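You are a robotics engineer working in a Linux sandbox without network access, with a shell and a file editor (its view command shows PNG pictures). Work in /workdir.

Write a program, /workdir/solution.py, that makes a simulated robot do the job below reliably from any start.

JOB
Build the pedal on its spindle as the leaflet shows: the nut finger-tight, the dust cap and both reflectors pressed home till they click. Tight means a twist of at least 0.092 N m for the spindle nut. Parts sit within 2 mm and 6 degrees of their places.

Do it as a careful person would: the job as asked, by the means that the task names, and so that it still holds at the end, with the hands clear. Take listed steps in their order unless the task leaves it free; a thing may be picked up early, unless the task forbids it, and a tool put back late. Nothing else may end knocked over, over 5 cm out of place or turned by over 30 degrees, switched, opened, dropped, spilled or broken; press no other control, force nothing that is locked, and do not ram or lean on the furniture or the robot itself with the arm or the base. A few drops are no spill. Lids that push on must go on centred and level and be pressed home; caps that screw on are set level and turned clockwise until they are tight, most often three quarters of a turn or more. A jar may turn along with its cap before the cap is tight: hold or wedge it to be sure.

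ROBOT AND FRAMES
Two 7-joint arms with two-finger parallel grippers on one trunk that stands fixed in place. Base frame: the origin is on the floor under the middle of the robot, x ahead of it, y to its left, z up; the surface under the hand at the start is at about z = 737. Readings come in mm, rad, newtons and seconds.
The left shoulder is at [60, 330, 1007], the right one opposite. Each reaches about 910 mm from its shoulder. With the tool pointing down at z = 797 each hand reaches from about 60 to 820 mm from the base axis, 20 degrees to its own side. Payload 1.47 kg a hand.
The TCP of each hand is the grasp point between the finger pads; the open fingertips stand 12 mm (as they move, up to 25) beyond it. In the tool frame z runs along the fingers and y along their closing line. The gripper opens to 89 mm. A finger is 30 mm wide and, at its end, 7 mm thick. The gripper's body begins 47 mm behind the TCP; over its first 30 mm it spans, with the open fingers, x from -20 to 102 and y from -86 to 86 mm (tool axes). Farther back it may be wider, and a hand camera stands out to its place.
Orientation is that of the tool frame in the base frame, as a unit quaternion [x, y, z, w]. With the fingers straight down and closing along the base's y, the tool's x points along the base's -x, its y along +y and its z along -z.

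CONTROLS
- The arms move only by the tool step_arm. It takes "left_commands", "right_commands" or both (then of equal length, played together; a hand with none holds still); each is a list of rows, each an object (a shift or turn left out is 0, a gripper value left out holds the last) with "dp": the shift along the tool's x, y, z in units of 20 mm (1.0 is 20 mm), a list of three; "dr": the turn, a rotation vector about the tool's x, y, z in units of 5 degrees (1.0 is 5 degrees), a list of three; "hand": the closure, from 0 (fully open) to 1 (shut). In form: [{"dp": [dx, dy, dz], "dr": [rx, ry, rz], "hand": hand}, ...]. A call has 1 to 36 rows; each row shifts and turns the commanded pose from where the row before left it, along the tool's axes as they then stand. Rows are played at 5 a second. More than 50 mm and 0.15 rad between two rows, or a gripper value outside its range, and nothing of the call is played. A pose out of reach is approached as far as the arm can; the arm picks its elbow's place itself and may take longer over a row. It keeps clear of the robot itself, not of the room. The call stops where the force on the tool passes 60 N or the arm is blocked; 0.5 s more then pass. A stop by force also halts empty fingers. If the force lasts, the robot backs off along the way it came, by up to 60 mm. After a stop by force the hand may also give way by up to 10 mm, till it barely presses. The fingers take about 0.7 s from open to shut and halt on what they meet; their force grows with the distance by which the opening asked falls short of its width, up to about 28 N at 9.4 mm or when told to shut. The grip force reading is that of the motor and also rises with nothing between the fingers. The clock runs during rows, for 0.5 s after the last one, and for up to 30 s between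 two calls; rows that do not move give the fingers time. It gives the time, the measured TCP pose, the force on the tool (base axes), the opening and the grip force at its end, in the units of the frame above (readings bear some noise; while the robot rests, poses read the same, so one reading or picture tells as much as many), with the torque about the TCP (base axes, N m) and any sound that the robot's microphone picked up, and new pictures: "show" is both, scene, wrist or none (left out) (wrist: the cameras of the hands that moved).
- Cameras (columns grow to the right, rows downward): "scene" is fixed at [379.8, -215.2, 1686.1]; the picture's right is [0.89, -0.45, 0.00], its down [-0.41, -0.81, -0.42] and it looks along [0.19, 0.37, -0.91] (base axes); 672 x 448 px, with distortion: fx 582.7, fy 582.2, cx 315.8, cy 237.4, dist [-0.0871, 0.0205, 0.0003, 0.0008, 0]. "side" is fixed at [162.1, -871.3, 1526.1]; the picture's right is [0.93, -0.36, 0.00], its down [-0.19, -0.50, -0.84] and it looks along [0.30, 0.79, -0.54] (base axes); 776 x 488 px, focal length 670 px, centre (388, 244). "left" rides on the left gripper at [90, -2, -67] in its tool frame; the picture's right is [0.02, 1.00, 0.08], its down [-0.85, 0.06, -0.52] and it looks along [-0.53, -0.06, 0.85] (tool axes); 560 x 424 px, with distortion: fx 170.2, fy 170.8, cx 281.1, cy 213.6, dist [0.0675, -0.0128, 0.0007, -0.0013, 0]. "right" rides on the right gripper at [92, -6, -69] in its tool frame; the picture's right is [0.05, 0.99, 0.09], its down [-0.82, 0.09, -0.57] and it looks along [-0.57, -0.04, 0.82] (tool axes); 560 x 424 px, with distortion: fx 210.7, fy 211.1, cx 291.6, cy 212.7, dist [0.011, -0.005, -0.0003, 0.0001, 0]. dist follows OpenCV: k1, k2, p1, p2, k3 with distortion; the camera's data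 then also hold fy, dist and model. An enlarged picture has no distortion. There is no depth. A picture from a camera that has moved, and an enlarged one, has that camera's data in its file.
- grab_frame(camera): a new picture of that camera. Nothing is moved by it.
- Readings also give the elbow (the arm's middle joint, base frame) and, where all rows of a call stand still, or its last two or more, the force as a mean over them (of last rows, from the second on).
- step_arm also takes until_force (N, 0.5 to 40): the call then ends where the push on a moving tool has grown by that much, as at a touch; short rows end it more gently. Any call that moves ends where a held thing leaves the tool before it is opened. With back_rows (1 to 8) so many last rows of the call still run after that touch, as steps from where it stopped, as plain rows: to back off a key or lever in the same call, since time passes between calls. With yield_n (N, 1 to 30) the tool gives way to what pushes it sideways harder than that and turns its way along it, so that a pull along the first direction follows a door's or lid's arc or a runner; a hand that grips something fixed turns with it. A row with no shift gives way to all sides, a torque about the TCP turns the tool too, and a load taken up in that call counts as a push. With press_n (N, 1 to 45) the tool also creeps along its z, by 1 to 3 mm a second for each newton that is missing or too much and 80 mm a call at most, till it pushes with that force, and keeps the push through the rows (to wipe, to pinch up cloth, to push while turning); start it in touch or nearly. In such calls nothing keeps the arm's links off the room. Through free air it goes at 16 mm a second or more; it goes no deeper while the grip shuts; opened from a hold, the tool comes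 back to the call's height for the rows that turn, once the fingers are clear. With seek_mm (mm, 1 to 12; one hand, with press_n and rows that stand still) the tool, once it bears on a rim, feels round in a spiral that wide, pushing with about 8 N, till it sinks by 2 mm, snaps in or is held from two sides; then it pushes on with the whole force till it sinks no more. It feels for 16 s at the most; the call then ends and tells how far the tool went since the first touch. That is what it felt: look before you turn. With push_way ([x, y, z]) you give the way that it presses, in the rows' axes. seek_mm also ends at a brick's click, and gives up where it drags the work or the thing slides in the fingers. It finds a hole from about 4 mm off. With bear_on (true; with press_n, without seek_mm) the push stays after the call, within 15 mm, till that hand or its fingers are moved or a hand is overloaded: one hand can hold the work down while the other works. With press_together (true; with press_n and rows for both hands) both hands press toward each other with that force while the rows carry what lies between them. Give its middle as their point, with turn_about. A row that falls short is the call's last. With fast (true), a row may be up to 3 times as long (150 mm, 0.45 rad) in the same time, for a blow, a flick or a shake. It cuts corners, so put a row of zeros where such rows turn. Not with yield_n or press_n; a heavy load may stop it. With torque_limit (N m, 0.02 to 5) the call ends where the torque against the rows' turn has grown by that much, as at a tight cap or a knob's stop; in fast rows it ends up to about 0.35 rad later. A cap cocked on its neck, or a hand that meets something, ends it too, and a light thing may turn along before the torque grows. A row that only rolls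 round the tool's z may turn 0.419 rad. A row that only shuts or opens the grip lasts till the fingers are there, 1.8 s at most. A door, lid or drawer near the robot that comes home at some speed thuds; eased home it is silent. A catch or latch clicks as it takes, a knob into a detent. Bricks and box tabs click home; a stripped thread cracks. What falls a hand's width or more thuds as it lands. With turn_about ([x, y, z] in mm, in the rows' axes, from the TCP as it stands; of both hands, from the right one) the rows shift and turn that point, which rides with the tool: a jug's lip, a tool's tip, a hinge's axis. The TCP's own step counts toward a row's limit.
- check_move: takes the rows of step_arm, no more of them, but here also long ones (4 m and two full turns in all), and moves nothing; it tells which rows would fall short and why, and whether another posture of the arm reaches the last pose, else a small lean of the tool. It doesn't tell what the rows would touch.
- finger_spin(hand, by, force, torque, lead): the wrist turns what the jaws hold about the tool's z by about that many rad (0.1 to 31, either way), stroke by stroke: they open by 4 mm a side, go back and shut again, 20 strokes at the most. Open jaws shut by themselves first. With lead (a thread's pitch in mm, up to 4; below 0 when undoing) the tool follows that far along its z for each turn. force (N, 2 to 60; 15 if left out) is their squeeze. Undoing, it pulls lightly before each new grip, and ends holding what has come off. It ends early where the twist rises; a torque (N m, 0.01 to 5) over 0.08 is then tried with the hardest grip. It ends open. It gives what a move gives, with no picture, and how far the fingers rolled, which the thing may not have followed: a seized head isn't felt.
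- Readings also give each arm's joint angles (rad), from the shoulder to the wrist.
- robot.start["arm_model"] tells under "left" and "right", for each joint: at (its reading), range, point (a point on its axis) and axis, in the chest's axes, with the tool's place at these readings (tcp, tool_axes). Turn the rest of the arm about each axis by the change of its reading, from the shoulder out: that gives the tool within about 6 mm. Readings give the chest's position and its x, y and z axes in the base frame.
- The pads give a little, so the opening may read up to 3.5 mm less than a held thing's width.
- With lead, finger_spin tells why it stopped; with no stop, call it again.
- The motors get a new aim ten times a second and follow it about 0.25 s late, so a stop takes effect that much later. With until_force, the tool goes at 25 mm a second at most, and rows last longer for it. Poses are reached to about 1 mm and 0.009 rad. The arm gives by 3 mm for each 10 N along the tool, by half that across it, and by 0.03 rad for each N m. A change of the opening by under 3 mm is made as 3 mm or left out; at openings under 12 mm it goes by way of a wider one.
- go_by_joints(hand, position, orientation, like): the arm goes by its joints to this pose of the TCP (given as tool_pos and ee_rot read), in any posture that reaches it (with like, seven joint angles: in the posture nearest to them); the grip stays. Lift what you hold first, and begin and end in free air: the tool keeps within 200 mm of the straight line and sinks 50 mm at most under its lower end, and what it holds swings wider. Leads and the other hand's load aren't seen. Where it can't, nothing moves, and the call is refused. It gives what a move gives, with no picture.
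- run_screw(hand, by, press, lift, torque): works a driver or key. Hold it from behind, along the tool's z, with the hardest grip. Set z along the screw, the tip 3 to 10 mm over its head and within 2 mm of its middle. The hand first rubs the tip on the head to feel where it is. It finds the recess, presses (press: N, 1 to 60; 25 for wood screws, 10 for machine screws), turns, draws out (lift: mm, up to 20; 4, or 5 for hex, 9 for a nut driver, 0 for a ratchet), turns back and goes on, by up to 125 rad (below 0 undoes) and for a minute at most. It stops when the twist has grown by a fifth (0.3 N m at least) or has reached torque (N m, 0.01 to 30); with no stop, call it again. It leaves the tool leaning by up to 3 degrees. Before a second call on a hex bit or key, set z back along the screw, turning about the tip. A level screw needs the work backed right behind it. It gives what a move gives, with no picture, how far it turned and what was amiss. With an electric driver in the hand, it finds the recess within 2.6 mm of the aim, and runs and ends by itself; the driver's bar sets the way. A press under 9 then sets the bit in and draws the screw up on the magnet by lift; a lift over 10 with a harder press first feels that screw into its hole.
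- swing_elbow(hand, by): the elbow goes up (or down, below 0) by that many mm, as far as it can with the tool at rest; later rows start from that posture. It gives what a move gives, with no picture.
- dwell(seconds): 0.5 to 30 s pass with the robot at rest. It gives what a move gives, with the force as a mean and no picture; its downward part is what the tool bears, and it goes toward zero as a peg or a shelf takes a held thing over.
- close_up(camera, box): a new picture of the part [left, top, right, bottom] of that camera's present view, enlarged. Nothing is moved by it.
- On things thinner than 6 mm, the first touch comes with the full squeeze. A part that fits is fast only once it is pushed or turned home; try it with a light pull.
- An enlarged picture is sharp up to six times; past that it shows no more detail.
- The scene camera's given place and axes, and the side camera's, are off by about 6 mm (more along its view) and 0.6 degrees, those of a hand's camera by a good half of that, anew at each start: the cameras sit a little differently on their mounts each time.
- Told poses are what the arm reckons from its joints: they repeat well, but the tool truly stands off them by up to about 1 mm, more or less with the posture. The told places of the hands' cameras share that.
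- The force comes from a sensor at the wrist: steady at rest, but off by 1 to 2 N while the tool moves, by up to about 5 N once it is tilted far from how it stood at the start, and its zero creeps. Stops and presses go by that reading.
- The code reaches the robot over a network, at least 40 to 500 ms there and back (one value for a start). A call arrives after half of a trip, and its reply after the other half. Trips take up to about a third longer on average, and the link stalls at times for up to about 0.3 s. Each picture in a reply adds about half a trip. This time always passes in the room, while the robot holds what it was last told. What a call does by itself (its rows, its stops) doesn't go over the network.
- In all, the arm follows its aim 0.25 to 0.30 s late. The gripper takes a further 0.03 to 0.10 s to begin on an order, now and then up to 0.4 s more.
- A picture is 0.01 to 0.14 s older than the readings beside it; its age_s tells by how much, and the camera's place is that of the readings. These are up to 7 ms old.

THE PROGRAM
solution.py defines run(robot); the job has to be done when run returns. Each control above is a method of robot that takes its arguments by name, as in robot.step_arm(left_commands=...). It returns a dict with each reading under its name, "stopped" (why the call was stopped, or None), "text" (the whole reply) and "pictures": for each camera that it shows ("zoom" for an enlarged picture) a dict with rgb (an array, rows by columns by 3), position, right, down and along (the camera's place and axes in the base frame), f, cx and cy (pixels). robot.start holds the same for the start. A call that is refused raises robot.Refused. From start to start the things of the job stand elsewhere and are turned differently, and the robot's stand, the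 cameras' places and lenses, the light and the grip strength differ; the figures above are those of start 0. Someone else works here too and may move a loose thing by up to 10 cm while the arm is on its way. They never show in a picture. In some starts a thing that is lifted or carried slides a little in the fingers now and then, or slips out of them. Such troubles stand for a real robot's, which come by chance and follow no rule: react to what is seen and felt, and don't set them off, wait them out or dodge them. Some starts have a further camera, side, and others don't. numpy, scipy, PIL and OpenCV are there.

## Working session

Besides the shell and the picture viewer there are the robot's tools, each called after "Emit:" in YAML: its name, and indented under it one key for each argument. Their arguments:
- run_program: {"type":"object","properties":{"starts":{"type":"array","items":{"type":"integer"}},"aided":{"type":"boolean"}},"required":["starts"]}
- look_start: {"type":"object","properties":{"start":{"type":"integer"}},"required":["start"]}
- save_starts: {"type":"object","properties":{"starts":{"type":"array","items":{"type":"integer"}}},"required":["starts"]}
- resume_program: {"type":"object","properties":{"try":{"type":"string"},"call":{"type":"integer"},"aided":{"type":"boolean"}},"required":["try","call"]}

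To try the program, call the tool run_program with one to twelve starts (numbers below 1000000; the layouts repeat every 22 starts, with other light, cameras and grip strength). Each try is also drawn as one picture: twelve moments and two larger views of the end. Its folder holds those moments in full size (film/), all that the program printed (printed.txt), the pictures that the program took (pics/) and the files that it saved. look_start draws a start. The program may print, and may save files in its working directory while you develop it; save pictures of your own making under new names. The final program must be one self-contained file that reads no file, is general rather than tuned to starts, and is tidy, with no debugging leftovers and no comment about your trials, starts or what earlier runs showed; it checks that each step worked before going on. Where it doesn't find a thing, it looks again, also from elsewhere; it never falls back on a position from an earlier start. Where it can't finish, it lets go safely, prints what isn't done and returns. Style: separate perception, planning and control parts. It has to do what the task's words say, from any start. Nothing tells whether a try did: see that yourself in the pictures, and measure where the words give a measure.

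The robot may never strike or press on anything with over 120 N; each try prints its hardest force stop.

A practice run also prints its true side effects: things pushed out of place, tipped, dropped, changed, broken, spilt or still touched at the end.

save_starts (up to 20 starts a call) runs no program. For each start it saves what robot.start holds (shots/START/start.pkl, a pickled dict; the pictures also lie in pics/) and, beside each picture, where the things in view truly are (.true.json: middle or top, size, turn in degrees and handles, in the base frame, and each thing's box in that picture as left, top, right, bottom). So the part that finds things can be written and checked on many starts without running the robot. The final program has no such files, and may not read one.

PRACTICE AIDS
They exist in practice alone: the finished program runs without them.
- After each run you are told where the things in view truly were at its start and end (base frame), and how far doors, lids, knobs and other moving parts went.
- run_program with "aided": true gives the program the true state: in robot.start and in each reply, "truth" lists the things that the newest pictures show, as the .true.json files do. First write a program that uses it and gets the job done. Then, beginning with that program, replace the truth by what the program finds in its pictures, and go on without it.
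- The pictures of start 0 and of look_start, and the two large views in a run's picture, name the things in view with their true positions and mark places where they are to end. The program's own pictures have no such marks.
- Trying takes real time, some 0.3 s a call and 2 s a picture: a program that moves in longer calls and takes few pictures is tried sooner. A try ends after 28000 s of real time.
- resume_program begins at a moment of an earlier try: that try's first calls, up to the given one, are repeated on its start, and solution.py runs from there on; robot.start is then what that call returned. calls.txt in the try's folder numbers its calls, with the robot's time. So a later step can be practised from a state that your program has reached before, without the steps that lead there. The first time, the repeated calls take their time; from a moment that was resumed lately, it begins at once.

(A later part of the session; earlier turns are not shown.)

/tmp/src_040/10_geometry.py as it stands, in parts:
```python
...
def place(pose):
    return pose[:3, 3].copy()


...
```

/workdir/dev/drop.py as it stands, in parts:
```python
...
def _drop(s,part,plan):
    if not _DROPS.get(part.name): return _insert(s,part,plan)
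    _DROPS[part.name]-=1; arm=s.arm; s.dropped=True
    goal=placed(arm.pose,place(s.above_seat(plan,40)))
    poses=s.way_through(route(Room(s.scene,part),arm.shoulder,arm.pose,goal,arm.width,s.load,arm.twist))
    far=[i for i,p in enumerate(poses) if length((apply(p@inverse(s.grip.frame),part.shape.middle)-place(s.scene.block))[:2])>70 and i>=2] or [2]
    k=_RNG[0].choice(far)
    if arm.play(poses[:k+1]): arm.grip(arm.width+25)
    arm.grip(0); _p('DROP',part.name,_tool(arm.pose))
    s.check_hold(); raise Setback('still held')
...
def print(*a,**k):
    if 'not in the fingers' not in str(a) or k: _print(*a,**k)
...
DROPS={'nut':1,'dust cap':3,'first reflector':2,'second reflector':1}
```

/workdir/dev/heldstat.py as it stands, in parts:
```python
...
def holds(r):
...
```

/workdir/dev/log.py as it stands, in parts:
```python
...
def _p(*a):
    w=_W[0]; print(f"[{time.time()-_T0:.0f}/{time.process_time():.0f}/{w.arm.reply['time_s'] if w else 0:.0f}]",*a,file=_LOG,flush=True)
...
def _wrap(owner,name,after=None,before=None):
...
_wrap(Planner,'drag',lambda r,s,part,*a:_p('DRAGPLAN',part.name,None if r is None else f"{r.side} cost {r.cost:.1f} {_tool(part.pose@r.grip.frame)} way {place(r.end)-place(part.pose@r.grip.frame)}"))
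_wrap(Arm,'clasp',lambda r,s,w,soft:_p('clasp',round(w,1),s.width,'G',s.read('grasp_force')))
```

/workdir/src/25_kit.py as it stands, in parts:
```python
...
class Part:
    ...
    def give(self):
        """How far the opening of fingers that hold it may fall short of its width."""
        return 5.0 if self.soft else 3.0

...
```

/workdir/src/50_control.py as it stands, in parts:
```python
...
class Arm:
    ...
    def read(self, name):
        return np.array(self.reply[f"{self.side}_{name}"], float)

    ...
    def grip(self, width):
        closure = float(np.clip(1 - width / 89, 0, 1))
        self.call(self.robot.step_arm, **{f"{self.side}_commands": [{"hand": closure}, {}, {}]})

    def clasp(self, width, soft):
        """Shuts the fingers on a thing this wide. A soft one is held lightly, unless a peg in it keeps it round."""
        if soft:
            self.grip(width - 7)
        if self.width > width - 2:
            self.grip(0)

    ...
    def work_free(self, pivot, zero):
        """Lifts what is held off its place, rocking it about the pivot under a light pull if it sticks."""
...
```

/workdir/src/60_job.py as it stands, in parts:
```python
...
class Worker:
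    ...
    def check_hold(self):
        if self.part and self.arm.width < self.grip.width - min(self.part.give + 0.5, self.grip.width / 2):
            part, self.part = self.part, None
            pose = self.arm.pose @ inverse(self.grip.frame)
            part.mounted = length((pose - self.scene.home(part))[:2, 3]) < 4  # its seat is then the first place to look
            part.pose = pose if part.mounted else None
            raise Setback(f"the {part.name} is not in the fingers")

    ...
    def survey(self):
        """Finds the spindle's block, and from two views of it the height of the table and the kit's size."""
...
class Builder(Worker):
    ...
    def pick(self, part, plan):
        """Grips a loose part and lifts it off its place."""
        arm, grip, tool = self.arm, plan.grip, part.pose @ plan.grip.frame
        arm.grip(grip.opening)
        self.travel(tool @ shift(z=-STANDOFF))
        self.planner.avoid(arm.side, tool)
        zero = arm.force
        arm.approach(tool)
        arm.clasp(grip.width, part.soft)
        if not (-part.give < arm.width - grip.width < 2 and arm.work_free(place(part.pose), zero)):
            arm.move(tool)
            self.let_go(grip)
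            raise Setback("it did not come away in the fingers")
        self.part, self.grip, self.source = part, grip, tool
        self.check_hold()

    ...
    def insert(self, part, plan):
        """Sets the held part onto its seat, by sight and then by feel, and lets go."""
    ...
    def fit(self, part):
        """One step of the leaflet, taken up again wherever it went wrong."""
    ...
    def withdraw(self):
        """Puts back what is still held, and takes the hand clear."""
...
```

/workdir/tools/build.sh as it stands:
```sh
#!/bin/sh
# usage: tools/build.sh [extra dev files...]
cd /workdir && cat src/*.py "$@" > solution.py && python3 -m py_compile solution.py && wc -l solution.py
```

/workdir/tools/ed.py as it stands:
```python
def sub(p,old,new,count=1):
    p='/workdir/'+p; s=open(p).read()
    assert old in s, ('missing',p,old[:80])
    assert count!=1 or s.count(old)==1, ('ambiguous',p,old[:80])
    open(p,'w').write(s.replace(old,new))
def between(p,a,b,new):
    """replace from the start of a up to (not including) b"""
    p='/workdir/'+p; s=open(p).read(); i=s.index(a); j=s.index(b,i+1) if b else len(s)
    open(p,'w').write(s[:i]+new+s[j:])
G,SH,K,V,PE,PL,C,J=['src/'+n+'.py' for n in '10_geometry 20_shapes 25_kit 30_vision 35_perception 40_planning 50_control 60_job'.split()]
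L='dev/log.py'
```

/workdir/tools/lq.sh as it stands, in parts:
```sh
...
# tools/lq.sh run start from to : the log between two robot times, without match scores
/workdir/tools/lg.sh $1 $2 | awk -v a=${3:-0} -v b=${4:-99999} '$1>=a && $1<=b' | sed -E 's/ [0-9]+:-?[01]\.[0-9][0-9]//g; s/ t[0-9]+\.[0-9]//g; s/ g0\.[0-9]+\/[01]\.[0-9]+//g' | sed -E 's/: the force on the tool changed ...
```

View /tmp/a.png

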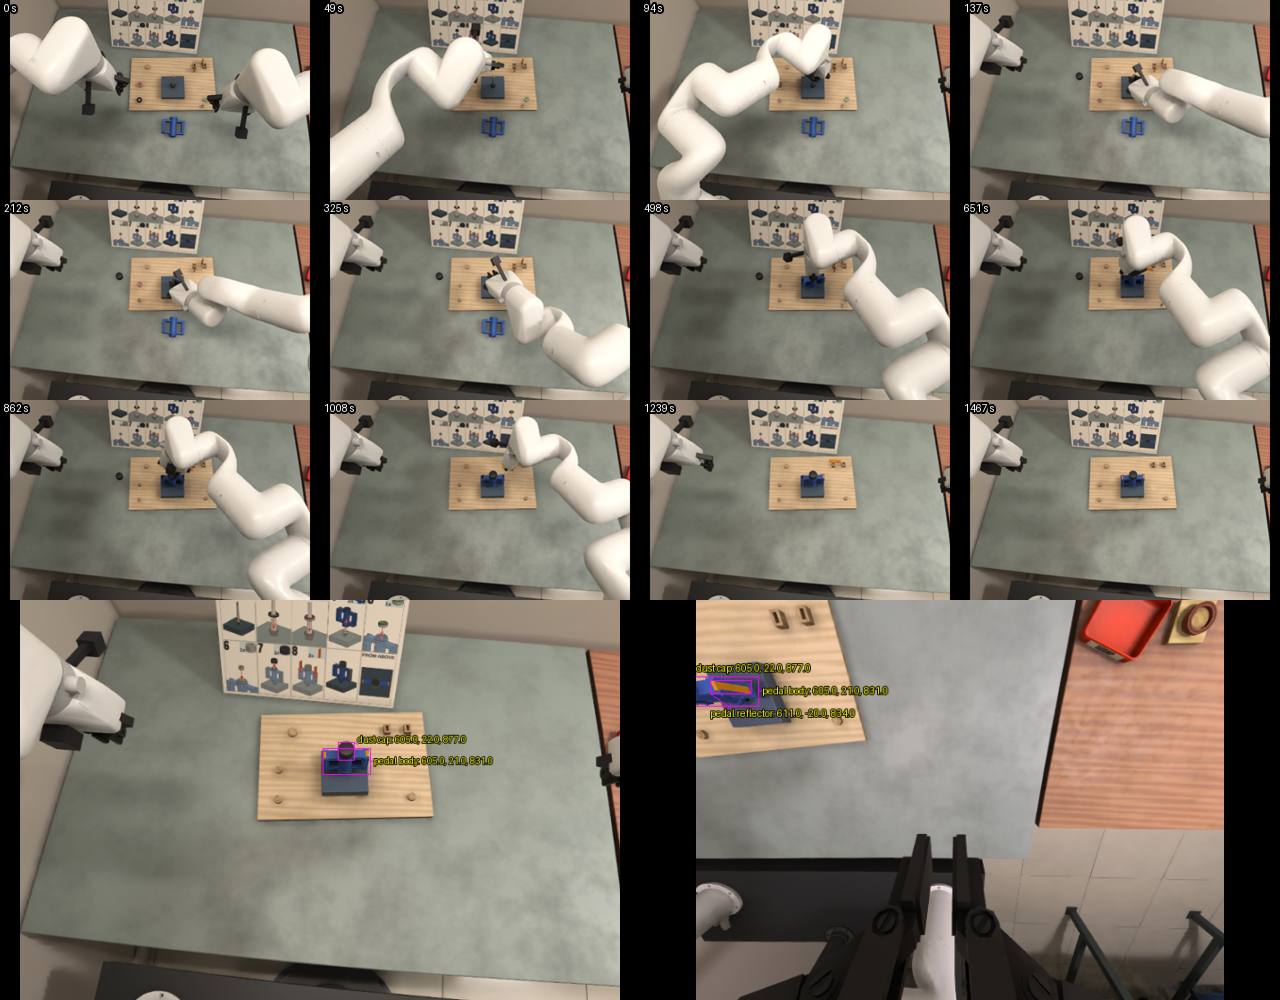

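```bash
cd /workdir && cat > dev/_x.py <<'E'
SEED=3; RINGS=(); DROPS={'seal':3,'red bearing':2}
def _b(s):
    try:
        s.survey()
        for p in s.scene.parts[:2]: s.fit(p); print(p.name,'fitted')
    except Setback as e: print('stopped',e)
    s.withdraw()
Builder.build=_b
E
tools/build.sh dev/log.py dev/drop.py dev/_x.py
```

```text
2474 solution.py
```

Emit:
run_program:
  starts: [214,200,203,206,209,217]
  aided: true

```text
start 214: the program ran to its end; ended at 487 s after 403 calls; force stops 0; side effects: none; picture: runs/058_start214/film.png
truly, at the start (base frame, mm): pedal seal middle [586.0, -199.0, 763.0], turned -93.0 degrees; red sealed bearing middle [546.0, 82.0, 764.0], turned -103.0 degrees; pedal body middle [559.0, 191.0, 781.0], turned 94.0 degrees; green sealed bearing middle [614.0, 92.0, 764.0], turned 112.0 degrees; spindle nut middle [700.0, -178.0, 757.0], turned -158.0 degrees; dust cap middle [527.0, 12.0, 763.0], turned 105.0 degrees; pedal reflector middle [739.0, -119.0, 778.0], turned 97.0 degrees; pedal reflector middle [756.0, -159.0, 778.0], turned 115.0 degrees; spindle block middle [619.0, -51.0, 818.0], turned -82.0 degrees; pedal board middle [648.0, -46.0, 754.0], turned -82.0 degrees
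truly, at the end (base frame, mm): pedal seal middle [620.0, -50.0, 794.0], turned -21.0 degrees; red sealed bearing middle [620.0, -50.0, 799.0], turned -145.0 degrees; pedal body middle [559.0, 191.0, 781.0], turned 94.0 degrees; green sealed bearing middle [614.0, 93.0, 764.0], turned 112.0 degrees; spindle nut middle [701.0, -178.0, 757.0], turned -158.0 degrees; dust cap middle [588.0, 37.0, 763.0], turned 106.0 degrees; pedal reflector middle [740.0, -118.0, 778.0], turned 97.0 degrees; pedal reflector middle [757.0, -159.0, 778.0], turned 115.0 degrees
seal fitted
red bearing fitted
real 531 cpu 57 views 78 elbow 383.2

start 200: the program ran to its end; ended at 631 s after 427 calls; force stops 0; side effects: pedal seal was dropped, not set down; picture: runs/058_start200/film.png
truly, at the start (base frame, mm): pedal seal middle [673.0, 143.0, 758.0], turned 71.0 degrees; red sealed bearing middle [606.0, 143.0, 759.0], turned -91.0 degrees; pedal body middle [616.0, 237.0, 777.0], turned -144.0 degrees; green sealed bearing middle [603.0, -141.0, 760.0], turned 87.0 degrees; spindle nut middle [518.0, 87.0, 741.0], turned 93.0 degrees; dust cap middle [516.0, 159.0, 747.0], turned 60.0 degrees; pedal reflector middle [754.0, -125.0, 774.0], turned 80.0 degrees; pedal reflector middle [759.0, -168.0, 774.0], turned 72.0 degrees
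truly, at the end (base frame, mm): pedal seal middle [677.0, 109.0, 751.0], turned 73.0 degrees; red sealed bearing middle [606.0, 143.0, 759.0], turned -91.0 degrees; pedal body middle [616.0, 237.0, 777.0], turned -144.0 degrees; green sealed bearing middle [603.0, -141.0, 760.0], turned 87.0 degrees; spindle nut middle [518.0, 87.0, 741.0], turned 93.0 degrees; dust cap middle [516.0, 159.0, 747.0], turned 60.0 degrees; pedal reflector middle [754.0, -125.0, 774.0], turned 80.0 degrees; pedal reflector middle [759.0, -168.0, 774.0], turned 72.0 degrees
seal: it did not come away in the fingers
seal: it did not come away in the fingers
seal: it did not come away in the fingers
seal: it did not come away in the fingers
seal: it did not come away in the fingers
seal: it did not come away in the fingers
seal: it did not come away in the fingers
seal: it did not come away in the fingers
seal: it did not come away in the fingers
seal: it did not come away in the fingers
seal: it did not come away in the fingers
seal: it did not come away in the fingers
seal: it did not come away in the fingers
seal: it did not come away in the fingers
seal: it did not come away in the fingers
seal: it did not come away in the fingers
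stopped the seal could not be fitted
real 585 cpu 60 views 75 elbow 413.8

start 203: the program ran to its end; ended at 671 s after 522 calls; force stops 0; side effects: none; picture: runs/058_start203/film.png
truly, at the start (base frame, mm): pedal seal middle [571.0, -69.0, 769.0], turned 76.0 degrees; red sealed bearing middle [566.0, 199.0, 770.0], turned 70.0 degrees; pedal body middle [738.0, -156.0, 787.0], turned -108.0 degrees; green sealed bearing middle [630.0, 201.0, 770.0], turned 90.0 degrees; spindle nut middle [614.0, 226.0, 764.0], turned -61.0 degrees; dust cap middle [632.0, -151.0, 758.0], turned 67.0 degrees; pedal reflector middle [718.0, -38.0, 784.0], turned 97.0 degrees; pedal reflector middle [724.0, -69.0, 784.0], turned 91.0 degrees; spindle block middle [619.0, 66.0, 821.0], turned -89.0 degrees; pedal board middle [647.0, 67.0, 761.0], turned -89.0 degrees
truly, at the end (base frame, mm): pedal seal middle [621.0, 66.0, 799.0], turned 89.0 degrees; red sealed bearing middle [621.0, 66.0, 803.0], turned 84.0 degrees; pedal body middle [738.0, -156.0, 787.0], turned -108.0 degrees; green sealed bearing middle [632.0, 201.0, 770.0], turned 90.0 degrees; spindle nut middle [615.0, 226.0, 764.0], turned -61.0 degrees; dust cap middle [632.0, -151.0, 758.0], turned 67.0 degrees; pedal reflector middle [719.0, -39.0, 784.0], turned 97.0 degrees; pedal reflector middle [726.0, -70.0, 784.0], turned 91.0 degrees
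seal fitted
red bearing fitted
real 707 cpu 69 views 87 elbow 430.9

start 206: the program ran to its end; ended at 952 s after 566 calls; force stops 0; side effects: none; picture: runs/058_start206/film.png
truly, at the start (base frame, mm): pedal seal middle [576.0, -236.0, 756.0], turned -101.0 degrees; red sealed bearing middle [555.0, 50.0, 757.0], turned -77.0 degrees; pedal body middle [746.0, -18.0, 787.0], turned 32.0 degrees; green sealed bearing middle [624.0, 55.0, 758.0], turned -79.0 degrees; spindle nut middle [487.0, -139.0, 739.0], turned 74.0 degrees; dust cap middle [524.0, -29.0, 757.0], turned -19.0 degrees; pedal reflector middle [751.0, -160.0, 772.0], turned 110.0 degrees; pedal reflector middle [722.0, -211.0, 772.0], turned 110.0 degrees; spindle block middle [620.0, -90.0, 812.0], turned -86.0 degrees; pedal board middle [649.0, -87.0, 747.0], turned -86.0 degrees
truly, at the end (base frame, mm): pedal seal middle [623.0, -88.0, 788.0], turned -172.0 degrees; red sealed bearing middle [623.0, -88.0, 793.0], turned -146.0 degrees; pedal body middle [748.0, -16.0, 787.0], turned 32.0 degrees; green sealed bearing middle [626.0, 56.0, 758.0], turned -79.0 degrees; spindle nut middle [487.0, -139.0, 739.0], turned 74.0 degrees; dust cap middle [526.0, -28.0, 757.0], turned -19.0 degrees; pedal reflector middle [753.0, -159.0, 772.0], turned 110.0 degrees; pedal reflector middle [724.0, -210.0, 772.0], turned 110.0 degrees
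seal: it could not be taken from where it was last seen
seal fitted
red bearing fitted
real 968 cpu 72 views 108 elbow 331.1

start 209: the program ran to its end; ended at 612 s after 461 calls; force stops 0; side effects: none; picture: runs/058_start209/film.png
truly, at the start (base frame, mm): pedal seal middle [508.0, -100.0, 769.0], turned 90.0 degrees; red sealed bearing middle [600.0, 169.0, 770.0], turned 83.0 degrees; pedal body middle [696.0, -64.0, 799.0], turned 113.0 degrees; green sealed bearing middle [663.0, 147.0, 770.0], turned 63.0 degrees; spindle nut middle [766.0, 86.0, 763.0], turned 81.0 degrees; dust cap middle [488.0, 128.0, 758.0], turned 150.0 degrees; pedal reflector middle [653.0, -119.0, 784.0], turned 70.0 degrees; pedal reflector middle [641.0, -142.0, 784.0], turned 81.0 degrees; spindle block middle [604.0, 18.0, 824.0], turned -109.0 degrees; pedal board middle [632.0, 8.0, 760.0], turned -109.0 degrees
truly, at the end (base frame, mm): pedal seal middle [605.0, 18.0, 800.0], turned 27.0 degrees; red sealed bearing middle [605.0, 19.0, 805.0], turned 27.0 degrees; pedal body middle [696.0, -64.0, 799.0], turned 113.0 degrees; green sealed bearing middle [664.0, 147.0, 770.0], turned 63.0 degrees; spindle nut middle [767.0, 87.0, 763.0], turned 81.0 degrees; dust cap middle [488.0, 128.0, 758.0], turned 150.0 degrees; pedal reflector middle [654.0, -118.0, 784.0], turned 70.0 degrees; pedal reflector middle [642.0, -141.0, 784.0], turned 81.0 degrees
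seal: it did not come away in the fingers
seal fitted
red bearing fitted
real 639 cpu 62 views 86 elbow 356.9

start 217: the program ran to its end; ended at 816 s after 656 calls; force stops 0; side effects: none; picture: runs/058_start217/film.png
truly, at the start (base frame, mm): pedal seal middle [574.0, -112.0, 758.0], turned -88.0 degrees; red sealed bearing middle [599.0, 155.0, 759.0], turned 73.0 degrees; pedal body middle [639.0, -127.0, 787.0], turned 160.0 degrees; green sealed bearing middle [665.0, 149.0, 760.0], turned -96.0 degrees; spindle nut middle [571.0, 47.0, 753.0], turned 160.0 degrees; dust cap middle [825.0, -181.0, 748.0], turned -125.0 degrees; pedal reflector middle [715.0, -111.0, 773.0], turned 77.0 degrees; pedal reflector middle [741.0, -114.0, 773.0], turned 93.0 degrees; spindle block middle [638.0, 17.0, 811.0], turned -96.0 degrees; pedal board middle [666.0, 14.0, 750.0], turned -96.0 degrees
truly, at the end (base frame, mm): pedal seal middle [640.0, 18.0, 789.0], turned 133.0 degrees; red sealed bearing middle [640.0, 18.0, 793.0], turned 3.0 degrees; pedal body middle [641.0, -127.0, 787.0], turned 160.0 degrees; green sealed bearing middle [666.0, 150.0, 760.0], turned -96.0 degrees; spindle nut middle [572.0, 48.0, 753.0], turned 160.0 degrees; dust cap middle [825.0, -181.0, 748.0], turned -125.0 degrees; pedal reflector middle [717.0, -110.0, 773.0], turned 77.0 degrees; pedal reflector middle [743.0, -113.0, 773.0], turned 92.0 degrees
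seal: it did not come away in the fingers
seal: it did not come away in the fingers
seal fitted
red bearing fitted
real 837 cpu 64 views 91 elbow 376.1
```

```bash
cd /workdir && for s in 214 200 203 206 209 217; do echo -n "$s: "; grep -h " clasp" runs/058_start$s/log.txt | awk '{printf "%s>%s/G%s ", $3,$4,$6}'; echo; done
```

```text
214: 23.6>23.1/G27.2 23.6>19.5/G7.1 23.6>20.1/G6.3 23.6>19.5/G7.0 23.6>23.1/G28.1 23.6>23.1/G28.1 23.6>23.1/G29.0 
200: 23.5>23.2/G26.8 23.5>17.9/G3.4 23.5>17.9/G3.5 23.5>16.7/G1.0 23.5>18.2/G3.6 23.5>17.5/G4.6 23.5>17.9/G3.8 23.5>17.9/G4.7 23.5>18.2/G3.6 23.5>17.9/G4.1 23.5>17.9/G4.2 23.5>17.5/G4.2 23.5>16.7/G0.2 23.5>17.9/G3.4 23.5>18.2/G4.1 23.5>17.5/G4.2 23.5>18.2/G4.0 
203: 22.3>21.6/G24.4 22.3>22.0/G24.6 22.3>22.0/G27.0 22.3>22.0/G24.4 22.3>22.0/G28.0 22.3>22.0/G27.9 22.3>22.0/G27.7 
206: 23.8>23.6/G24.6 23.8>21.6/G14.9 23.8>21.1/G15.1 23.8>21.6/G15.2 23.8>23.6/G28.0 23.8>23.6/G27.6 23.8>23.6/G27.6 
209: 23.4>23.1/G27.5 23.4>19.2/G6.5 23.4>16.8/G0.5 23.4>19.2/G6.9 23.4>19.6/G6.4 23.3>23.1/G27.9 23.3>23.1/G27.8 23.3>23.1/G27.4 
217: 22.3>21.2/G27.1 22.3>15.6/G0.0 22.3>16.4/G2.1 22.3>17.9/G6.6 22.3>17.9/G7.0 22.3>17.6/G7.6 22.3>21.6/G27.8 22.3>22.0/G27.9 22.3>22.0/G27.9 
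```

```bash
cd /workdir && python3 - <<'E'
import sys; sys.path.insert(0,'/workdir/tools')
from ed import *
sub(K,"return 5.0 if self.soft else 3.0","return 10.0 if self.soft else 3.0")
sub(C,'''    def clasp(self, width, soft):''','''    def holds(self, width, give):
        """Whether the fingers are squeezing a thing this wide, which may give by so much."""
        return self.read("grasp_force") > 1.5 and self.width > max(width - give, width / 2)

    def clasp(self, width, soft):''')
sub(J,'''        if not (-part.give < arm.width - grip.width < 2 and arm.work_free(place(part.pose), zero)):''','''        gripped = arm.holds(grip.width, part.give) and arm.width < grip.width + 2
        if not (gripped and arm.work_free(place(part.pose), zero)):''')
sub(J,"if self.part and self.arm.width < self.grip.width - min(self.part.give + 0.5, self.grip.width / 2):","if self.part and not self.arm.holds(self.grip.width, self.part.give + 0.5):")
sub(L,"_wrap(Arm,'clasp'","_GM=[99]\n_wrap(Arm,'holds',lambda r,s,w,g:r and s.read('grasp_force')<_GM[0]-2 and (_GM.__setitem__(0,float(s.read('grasp_force'))),_p('lowG',_GM[0],s.width)) or r or _p('not held',s.read('grasp_force'),s.width))\n_wrap(Arm,'clasp'")
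E
sed -i 's/SEED=3/SEED=4/' dev/_x.py; tools/build.sh dev/log.py dev/drop.py dev/_x.py
```

```text
2481 solution.py
```

Emit:
run_program:
  starts: [200,201,205,210]
  aided: true

```text
start 200: the program ran to its end; ended at 788 s after 629 calls; force stops 0; side effects: none; picture: runs/059_start200/film.png
truly, at the start (base frame, mm): pedal seal middle [673.0, 143.0, 758.0], turned 71.0 degrees; red sealed bearing middle [606.0, 143.0, 759.0], turned -91.0 degrees; pedal body middle [616.0, 237.0, 777.0], turned -144.0 degrees; green sealed bearing middle [603.0, -141.0, 760.0], turned 87.0 degrees; spindle nut middle [518.0, 87.0, 741.0], turned 93.0 degrees; dust cap middle [516.0, 159.0, 747.0], turned 60.0 degrees; pedal reflector middle [754.0, -125.0, 774.0], turned 80.0 degrees; pedal reflector middle [759.0, -168.0, 774.0], turned 72.0 degrees
truly, at the end (base frame, mm): pedal seal middle [661.0, 2.0, 790.0], turned 0.0 degrees; red sealed bearing middle [660.0, 2.0, 795.0], turned 133.0 degrees; pedal body middle [616.0, 237.0, 777.0], turned -144.0 degrees; green sealed bearing middle [604.0, -140.0, 760.0], turned 87.0 degrees; spindle nut middle [512.0, 82.0, 741.0], turned 90.0 degrees; dust cap middle [516.0, 159.0, 747.0], turned 60.0 degrees; pedal reflector middle [756.0, -124.0, 774.0], turned 80.0 degrees; pedal reflector middle [760.0, -167.0, 774.0], turned 72.0 degrees
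seal: it could not be taken from where it was last seen
seal fitted
red bearing: the hand met something on its way in
red bearing: the hand met something on its way in
red bearing fitted
real 794 cpu 79 views 105 elbow 413.8

start 201: the program ran to its end; ended at 670 s after 525 calls; force stops 0; side effects: none; picture: runs/059_start201/film.png
truly, at the start (base frame, mm): pedal seal middle [550.0, 58.0, 757.0], turned 88.0 degrees; red sealed bearing middle [616.0, 65.0, 758.0], turned -98.0 degrees; pedal body middle [475.0, 119.0, 774.0], turned 155.0 degrees; green sealed bearing middle [586.0, -210.0, 758.0], turned -65.0 degrees; spindle nut middle [674.0, 19.0, 752.0], turned -121.0 degrees; dust cap middle [721.0, -54.0, 757.0], turned -51.0 degrees; pedal reflector middle [723.0, -135.0, 772.0], turned 88.0 degrees; pedal reflector middle [750.0, -214.0, 772.0], turned 86.0 degrees; spindle block middle [619.0, -69.0, 809.0], turned -82.0 degrees; pedal board middle [647.0, -66.0, 748.0], turned -82.0 degrees
truly, at the end (base frame, mm): pedal seal middle [624.0, -67.0, 787.0], turned 97.0 degrees; red sealed bearing middle [623.0, -68.0, 791.0], turned -166.0 degrees; pedal body middle [475.0, 119.0, 774.0], turned 155.0 degrees; green sealed bearing middle [590.0, -209.0, 758.0], turned -66.0 degrees; spindle nut middle [677.0, 20.0, 752.0], turned -121.0 degrees; dust cap middle [725.0, -52.0, 757.0], turned -51.0 degrees; pedal reflector middle [727.0, -134.0, 772.0], turned 88.0 degrees; pedal reflector middle [754.0, -212.0, 772.0], turned 86.0 degrees
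seal fitted
red bearing fitted
real 708 cpu 63 views 84 elbow 430.0

start 205: the program ran to its end; ended at 623 s after 498 calls; force stops 0; side effects: none; picture: runs/059_start205/film.png
truly, at the start (base frame, mm): pedal seal middle [587.0, 75.0, 770.0], turned 107.0 degrees; red sealed bearing middle [590.0, -205.0, 771.0], turned -80.0 degrees; pedal body middle [559.0, 157.0, 788.0], turned 24.0 degrees; green sealed bearing middle [654.0, 76.0, 771.0], turned -71.0 degrees; spindle nut middle [634.0, -289.0, 753.0], turned -50.0 degrees; dust cap middle [514.0, -107.0, 759.0], turned 66.0 degrees; pedal reflector middle [727.0, -168.0, 785.0], turned 93.0 degrees; pedal reflector middle [745.0, -223.0, 785.0], turned -78.0 degrees; spindle block middle [641.0, -64.0, 824.0], turned -89.0 degrees; pedal board middle [670.0, -64.0, 761.0], turned -89.0 degrees
truly, at the end (base frame, mm): pedal seal middle [642.0, -64.0, 801.0], turned 40.0 degrees; red sealed bearing middle [642.0, -64.0, 805.0], turned 75.0 degrees; pedal body middle [559.0, 157.0, 788.0], turned 24.0 degrees; green sealed bearing middle [655.0, 76.0, 771.0], turned -71.0 degrees; spindle nut middle [634.0, -289.0, 753.0], turned -50.0 degrees; dust cap middle [514.0, -107.0, 759.0], turned 66.0 degrees; pedal reflector middle [728.0, -168.0, 785.0], turned 93.0 degrees; pedal reflector middle [745.0, -222.0, 785.0], turned -78.0 degrees
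seal fitted
red bearing fitted
real 558 cpu 66 views 96 elbow 352.9

start 210: the program ran to its end; ended at 679 s after 499 calls; force stops 0; side effects: none; picture: runs/059_start210/film.png
truly, at the start (base frame, mm): pedal seal middle [599.0, 176.0, 756.0], turned 81.0 degrees; red sealed bearing middle [666.0, 163.0, 756.0], turned -83.0 degrees; pedal body middle [757.0, 168.0, 786.0], turned 48.0 degrees; green sealed bearing middle [547.0, -107.0, 757.0], turned -116.0 degrees; spindle nut middle [699.0, 119.0, 750.0], turned -111.0 degrees; dust cap middle [628.0, -154.0, 756.0], turned -167.0 degrees; pedal reflector middle [696.0, -95.0, 771.0], turned 96.0 degrees; pedal reflector middle [688.0, -146.0, 771.0], turned -91.0 degrees; spindle block middle [627.0, 24.0, 811.0], turned -101.0 degrees; pedal board middle [656.0, 18.0, 746.0], turned -101.0 degrees
truly, at the end (base frame, mm): pedal seal middle [629.0, 25.0, 787.0], turned -62.0 degrees; red sealed bearing middle [628.0, 25.0, 793.0], turned -153.0 degrees; pedal body middle [758.0, 169.0, 786.0], turned 48.0 degrees; green sealed bearing middle [548.0, -107.0, 757.0], turned -116.0 degrees; spindle nut middle [700.0, 119.0, 750.0], turned -111.0 degrees; dust cap middle [629.0, -153.0, 756.0], turned -167.0 degrees; pedal reflector middle [696.0, -95.0, 771.0], turned 96.0 degrees; pedal reflector middle [689.0, -146.0, 771.0], turned -91.0 degrees
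seal fitted
red bearing fitted
real 701 cpu 54 views 77 elbow 424.8
```

```bash
cd /workdir && sed -i 's/\[:2\])>70 and i>=2/[:2])>NEAR and i>=2/' dev/drop.py && echo "NEAR=70" >> dev/drop.py && cat > dev/_x.py <<'E'
SEED=5; RINGS=(); NEAR=25; DROPS={'body':1,'green bearing':1,'nut':1,'dust cap':1,'first reflector':1,'second reflector':1}
E
tools/build.sh dev/log.py dev/drop.py dev/_x.py; rm -rf src_060.bak; cp -r src src_060.bak
```

```text
2475 solution.py
```

Emit:
run_program:
  starts: [202,204,207,212,215,221]
  aided: true

```text
start 202: the program ran to its end; ended at 1949 s after 1046 calls; force stops 0; side effects: none; picture: runs/060_start202/film.png
truly, at the start (base frame, mm): pedal seal middle [573.0, 102.0, 755.0], turned 98.0 degrees; red sealed bearing middle [642.0, 99.0, 756.0], turned 65.0 degrees; pedal body middle [789.0, 153.0, 774.0], turned -97.0 degrees; green sealed bearing middle [559.0, -178.0, 757.0], turned 89.0 degrees; spindle nut middle [648.0, -135.0, 750.0], turned -100.0 degrees; dust cap middle [644.0, 140.0, 756.0], turned 137.0 degrees; pedal reflector middle [730.0, -159.0, 771.0], turned 82.0 degrees; pedal reflector middle [716.0, -207.0, 771.0], turned 113.0 degrees; spindle block middle [619.0, -41.0, 810.0], turned -93.0 degrees; pedal board middle [647.0, -42.0, 747.0], turned -93.0 degrees
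truly, at the end (base frame, mm): pedal seal middle [621.0, -40.0, 786.0], turned 32.0 degrees; red sealed bearing middle [621.0, -40.0, 791.0], turned 56.0 degrees; pedal body middle [621.0, -40.0, 825.0], turned -91.0 degrees; green sealed bearing middle [621.0, -40.0, 861.0], turned 83.0 degrees; spindle nut middle [621.0, -40.0, 869.0], turned 84.0 degrees; dust cap middle [621.0, -40.0, 869.0], turned 104.0 degrees; pedal reflector middle [620.0, -80.0, 827.0], turned -92.0 degrees; pedal reflector middle [621.0, 0.0, 828.0], turned 90.0 degrees
seal: fitted
red bearing: fitted
body: fitted
green bearing: fitted
nut: it did not come away in the fingers
nut: it could not be taken from where it was last seen
nut: fitted
dust cap: fitted
first reflector: fitted
second reflector: fitted
real 2104 cpu 189 views 170 elbow 365.0

start 204: the program ran to its end; ended at 2063 s after 1169 calls; force stops 0; side effects: none; picture: runs/060_start204/film.png
truly, at the start (base frame, mm): pedal seal middle [556.0, 37.0, 770.0], turned -82.0 degrees; red sealed bearing middle [540.0, 311.0, 771.0], turned -85.0 degrees; pedal body middle [602.0, 356.0, 799.0], turned 7.0 degrees; green sealed bearing middle [605.0, 315.0, 772.0], turned 107.0 degrees; spindle nut middle [668.0, 47.0, 765.0], turned -36.0 degrees; dust cap middle [743.0, 286.0, 771.0], turned 77.0 degrees; pedal reflector middle [693.0, 83.0, 785.0], turned 94.0 degrees; pedal reflector middle [693.0, 33.0, 785.0], turned 107.0 degrees; spindle block middle [600.0, 177.0, 824.0], turned -87.0 degrees; pedal board middle [628.0, 179.0, 762.0], turned -87.0 degrees
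truly, at the end (base frame, mm): pedal seal middle [601.0, 176.0, 800.0], turned -57.0 degrees; red sealed bearing middle [601.0, 176.0, 805.0], turned 44.0 degrees; pedal body middle [601.0, 176.0, 838.0], turned -87.0 degrees; green sealed bearing middle [601.0, 176.0, 874.0], turned 40.0 degrees; spindle nut middle [601.0, 176.0, 882.0], turned -144.0 degrees; dust cap middle [601.0, 176.0, 882.0], turned -140.0 degrees; pedal reflector middle [599.0, 215.0, 841.0], turned 94.0 degrees; pedal reflector middle [604.0, 137.0, 841.0], turned 93.0 degrees; spindle block middle [601.0, 176.0, 824.0], turned -87.0 degrees; pedal board middle [629.0, 178.0, 762.0], turned -87.0 degrees
seal: fitted
red bearing: fitted
body: the spindle did not show where it was
body: fitted
green bearing: fitted
nut: fitted
dust cap: it could not be taken from where it was last seen
dust cap: fitted
first reflector: fitted
second reflector: fitted
real 2162 cpu 260 views 180 elbow 509.9

start 207: the program ran to its end; ended at 2627 s after 1486 calls; force stops 0; side effects: none; picture: runs/060_start207/film.png
truly, at the start (base frame, mm): pedal seal middle [590.0, 107.0, 752.0], turned 96.0 degrees; red sealed bearing middle [589.0, -162.0, 753.0], turned -89.0 degrees; pedal body middle [669.0, 207.0, 769.0], turned -129.0 degrees; green sealed bearing middle [655.0, 108.0, 753.0], turned -89.0 degrees; spindle nut middle [504.0, 133.0, 735.0], turned -42.0 degrees; dust cap middle [819.0, 65.0, 741.0], turned 37.0 degrees; pedal reflector middle [738.0, -100.0, 766.0], turned -94.0 degrees; pedal reflector middle [732.0, -189.0, 766.0], turned 83.0 degrees; spindle block middle [641.0, -27.0, 804.0], turned -90.0 degrees; pedal board middle [669.0, -27.0, 743.0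], turned -90.0 degrees
truly, at the end (base frame, mm): pedal seal middle [643.0, -27.0, 781.0], turned 43.0 degrees; red sealed bearing middle [643.0, -27.0, 786.0], turned -82.0 degrees; pedal body middle [643.0, -27.0, 819.0], turned -92.0 degrees; green sealed bearing middle [643.0, -27.0, 854.0], turned -140.0 degrees; spindle nut middle [643.0, -27.0, 861.0], turned -65.0 degrees; dust cap middle [643.0, -27.0, 862.0], turned 45.0 degrees; pedal reflector middle [641.0, -66.0, 821.0], turned -93.0 degrees; pedal reflector middle [644.0, 12.0, 822.0], turned 87.0 degrees
seal: fitted
red bearing: fitted
body: fitted
green bearing: fitted
nut: it could not be taken from where it was last seen
nut: it could not be taken from where it was last seen
nut: fitted
dust cap: fitted
first reflector: fitted
second reflector: it could not be taken from where it was last seen
second reflector: fitted
real 2774 cpu 358 views 249 elbow 432.9

start 212: the program ran to its end; ended at 2102 s after 1483 calls; force stops 0; side effects: none; picture: runs/060_start212/film.png
truly, at the start (base frame, mm): pedal seal middle [553.0, 97.0, 762.0], turned -70.0 degrees; red sealed bearing middle [620.0, 108.0, 763.0], turned -71.0 degrees; pedal body middle [660.0, 202.0, 780.0], turned 178.0 degrees; green sealed bearing middle [595.0, -167.0, 764.0], turned -96.0 degrees; spindle nut middle [659.0, -232.0, 746.0], turned 76.0 degrees; dust cap middle [787.0, 27.0, 752.0], turned 96.0 degrees; pedal reflector middle [715.0, -99.0, 777.0], turned 116.0 degrees; pedal reflector middle [764.0, -129.0, 777.0], turned 111.0 degrees; spindle block middle [624.0, -27.0, 814.0], turned -81.0 degrees; pedal board middle [652.0, -23.0, 754.0], turned -81.0 degrees
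truly, at the end (base frame, mm): pedal seal middle [626.0, -26.0, 792.0], turned -119.0 degrees; red sealed bearing middle [626.0, -26.0, 796.0], turned -54.0 degrees; pedal body middle [627.0, -26.0, 829.0], turned 100.0 degrees; green sealed bearing middle [627.0, -26.0, 863.0], turned 59.0 degrees; spindle nut middle [627.0, -26.0, 871.0], turned 2.0 degrees; dust cap middle [627.0, -26.0, 872.0], turned 68.0 degrees; pedal reflector middle [672.0, -92.0, 759.0], turned 122.0 degrees; pedal reflector middle [633.0, -64.0, 831.0], turned -81.0 degrees
seal: fitted
red bearing: fitted
body: fitted
green bearing: fitted
nut: fitted
dust cap: fitted
first reflector: fitted
second reflector: the right hand did not get where it was sent
second reflector: the right hand did not get where it was sent
second reflector: the right hand did not get where it was sent
second reflector: the right hand did not get where it was sent
second reflector: the right hand did not get where it was sent
second reflector: the right hand did not get where it was sent
second reflector: the right hand did not get where it was sent
second reflector: the right hand did not get where it was sent
second reflector: the right hand did not get where it was sent
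second reflector: the right hand did not get where it was sent
second reflector: the right hand did not get where it was sent
second reflector: the right hand did not get where it was sent
second reflector: the right hand did not get where it was sent
second reflector: the right hand did not get where it was sent
second reflector: the right hand did not get where it was sent
second reflector: the right hand did not get where it was sent
GAVE UP second reflector
second reflector: fitted
real 2408 cpu 226 views 165 elbow 363.0

start 215: the program ran to its end; ended at 3916 s after 2702 calls; force stops 0; side effects: none; picture: runs/060_start215/film.png
truly, at the start (base frame, mm): pedal seal middle [646.0, 109.0, 755.0], turned 99.0 degrees; red sealed bearing middle [711.0, 98.0, 756.0], turned -109.0 degrees; pedal body middle [548.0, 107.0, 774.0], turned 100.0 degrees; green sealed bearing middle [585.0, -164.0, 757.0], turned -107.0 degrees; spindle nut middle [778.0, 97.0, 750.0], turned -72.0 degrees; dust cap middle [711.0, -278.0, 744.0], turned 80.0 degrees; pedal reflector middle [731.0, -145.0, 771.0], turned 92.0 degrees; pedal reflector middle [742.0, -222.0, 771.0], turned 92.0 degrees; spindle block middle [667.0, -38.0, 810.0], turned -102.0 degrees; rusty bearing middle [710.0, -875.0, 758.0], turned 86.0 degrees; pedal board middle [696.0, -45.0, 747.0], turned -102.0 degrees
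truly, at the end (base frame, mm): pedal seal middle [727.0, 47.0, 792.0], turned 85.0 degrees; red sealed bearing middle [727.0, 47.0, 796.0], turned -95.0 degrees; pedal body middle [727.0, 43.0, 830.0], turned -107.0 degrees; green sealed bearing middle [727.0, 40.0, 867.0], turned -151.0 degrees; spindle nut middle [727.0, 39.0, 874.0], turned 103.0 degrees; dust cap middle [727.0, 39.0, 875.0], turned 143.0 degrees; pedal reflector middle [396.0, 26.0, 736.0], turned 136.0 degrees; pedal reflector middle [705.0, 92.0, 748.0], turned 111.0 degrees
irst reflector: the spindle did not show where it was
first reflector: it did not go home
first reflector: it did not go home
first reflector: it did not go home
first reflector: it did not go home
first reflector: it did not go home
first reflector: it did not go home
first reflector: the spindle did not show where it was
first reflector: the spindle did not show where it was
first reflector: the spindle did not show where it was
first reflector: the spindle did not show where it was
first reflector: the spindle did not show where it was
first reflector: the spindle did not show where it was
first reflector: the spindle did not show where it was
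first reflector: the spindle did not show where it was
first reflector: the spindle did not show where it was
first reflector: the spindle did not show where it was
first reflector: the spindle did not show where it was
first reflector: the spindle did not show where it was
first reflector: the spindle did not show where it was
first reflector: the spindle did not show where it was
first reflector: the spindle did not show where it was
first reflector: the spindle did not show where it was
GAVE UP first reflector
first reflector: fitted
second reflector: it could not be taken from where it was last seen
second reflector: it could not be taken from where it was last seen
second reflector: it could not be taken from where it was last seen
second reflector: the right hand did not get where it was sent
second reflector: the right hand did not get where it was sent
second reflector: the right hand did not get where it was sent
second reflector: the right hand did not get where it was sent
second reflector: the right hand did not get where it was sent
second reflector: the right hand did not get where it was sent
second reflector: the right hand did not get where it was sent
second reflector: the right hand did not get where it was sent
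second reflector: the right hand did not get where it was sent
second reflector: the right hand did not get where it was sent
second reflector: the right hand did not get where it was sent
second reflector: the right hand did not get where it was sent
second reflector: the right hand did not get where it was sent
second reflector: the right hand did not get where it was sent
second reflector: the right hand did not get where it was sent
second reflector: the right hand did not get where it was sent
GAVE UP second reflector
second reflector: fitted
real 5537 cpu 601 views 361 elbow 398.1

start 221: the program ran to its end; ended at 2889 s after 1923 calls; force stops 0; side effects: outer bearing was dropped, not set down; picture: runs/060_start221/film.png
truly, at the start (base frame, mm): pedal seal middle [574.0, -111.0, 765.0], turned 91.0 degrees; red sealed bearing middle [621.0, 176.0, 766.0], turned 74.0 degrees; pedal body middle [524.0, 180.0, 784.0], turned 14.0 degrees; green sealed bearing middle [689.0, 165.0, 767.0], turned -83.0 degrees; spindle nut middle [784.0, -33.0, 760.0], turned -89.0 degrees; dust cap middle [508.0, -80.0, 754.0], turned -70.0 degrees; pedal reflector middle [736.0, -107.0, 781.0], turned 90.0 degrees; pedal reflector middle [741.0, -152.0, 781.0], turned 83.0 degrees; spindle block middle [651.0, 25.0, 822.0], turned -99.0 degrees; pedal board middle [681.0, 20.0, 756.0], turned -99.0 degrees
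truly, at the end (base frame, mm): pedal seal middle [653.0, 26.0, 797.0], turned 112.0 degrees; red sealed bearing middle [653.0, 26.0, 803.0], turned 38.0 degrees; pedal body middle [652.0, 25.0, 838.0], turned 81.0 degrees; green sealed bearing middle [657.0, 59.0, 871.0], turned -88.0 degrees; spindle nut middle [785.0, -32.0, 760.0], turned -89.0 degrees; dust cap middle [508.0, -80.0, 754.0], turned -70.0 degrees; pedal reflector middle [737.0, -106.0, 781.0], turned 90.0 degrees; pedal reflector middle [743.0, -151.0, 781.0], turned 83.0 degrees
seal: fitted
red bearing: fitted
body: fitted
green bearing: the green bearing was not found
green bearing: the green bearing was not found
green bearing: the green bearing was not found
green bearing: the green bearing was not found
green bearing: the green bearing was not found
green bearing: the green bearing was not found
green bearing: the green bearing was not found
green bearing: the green bearing was not found
green bearing: the green bearing was not found
green bearing: the green bearing was not found
green bearing: the green bearing was not found
green bearing: the green bearing was not found
green bearing: the green bearing was not found
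green bearing: the green bearing was not found
green bearing: the green bearing was not found
green bearing: the green bearing was not found
Stopped, as the green bearing could not be fitted. Not done: green bearing, nut, dust cap, first reflector, second reflector.
real 2910 cpu 786 views 1074 elbow 412.9
```

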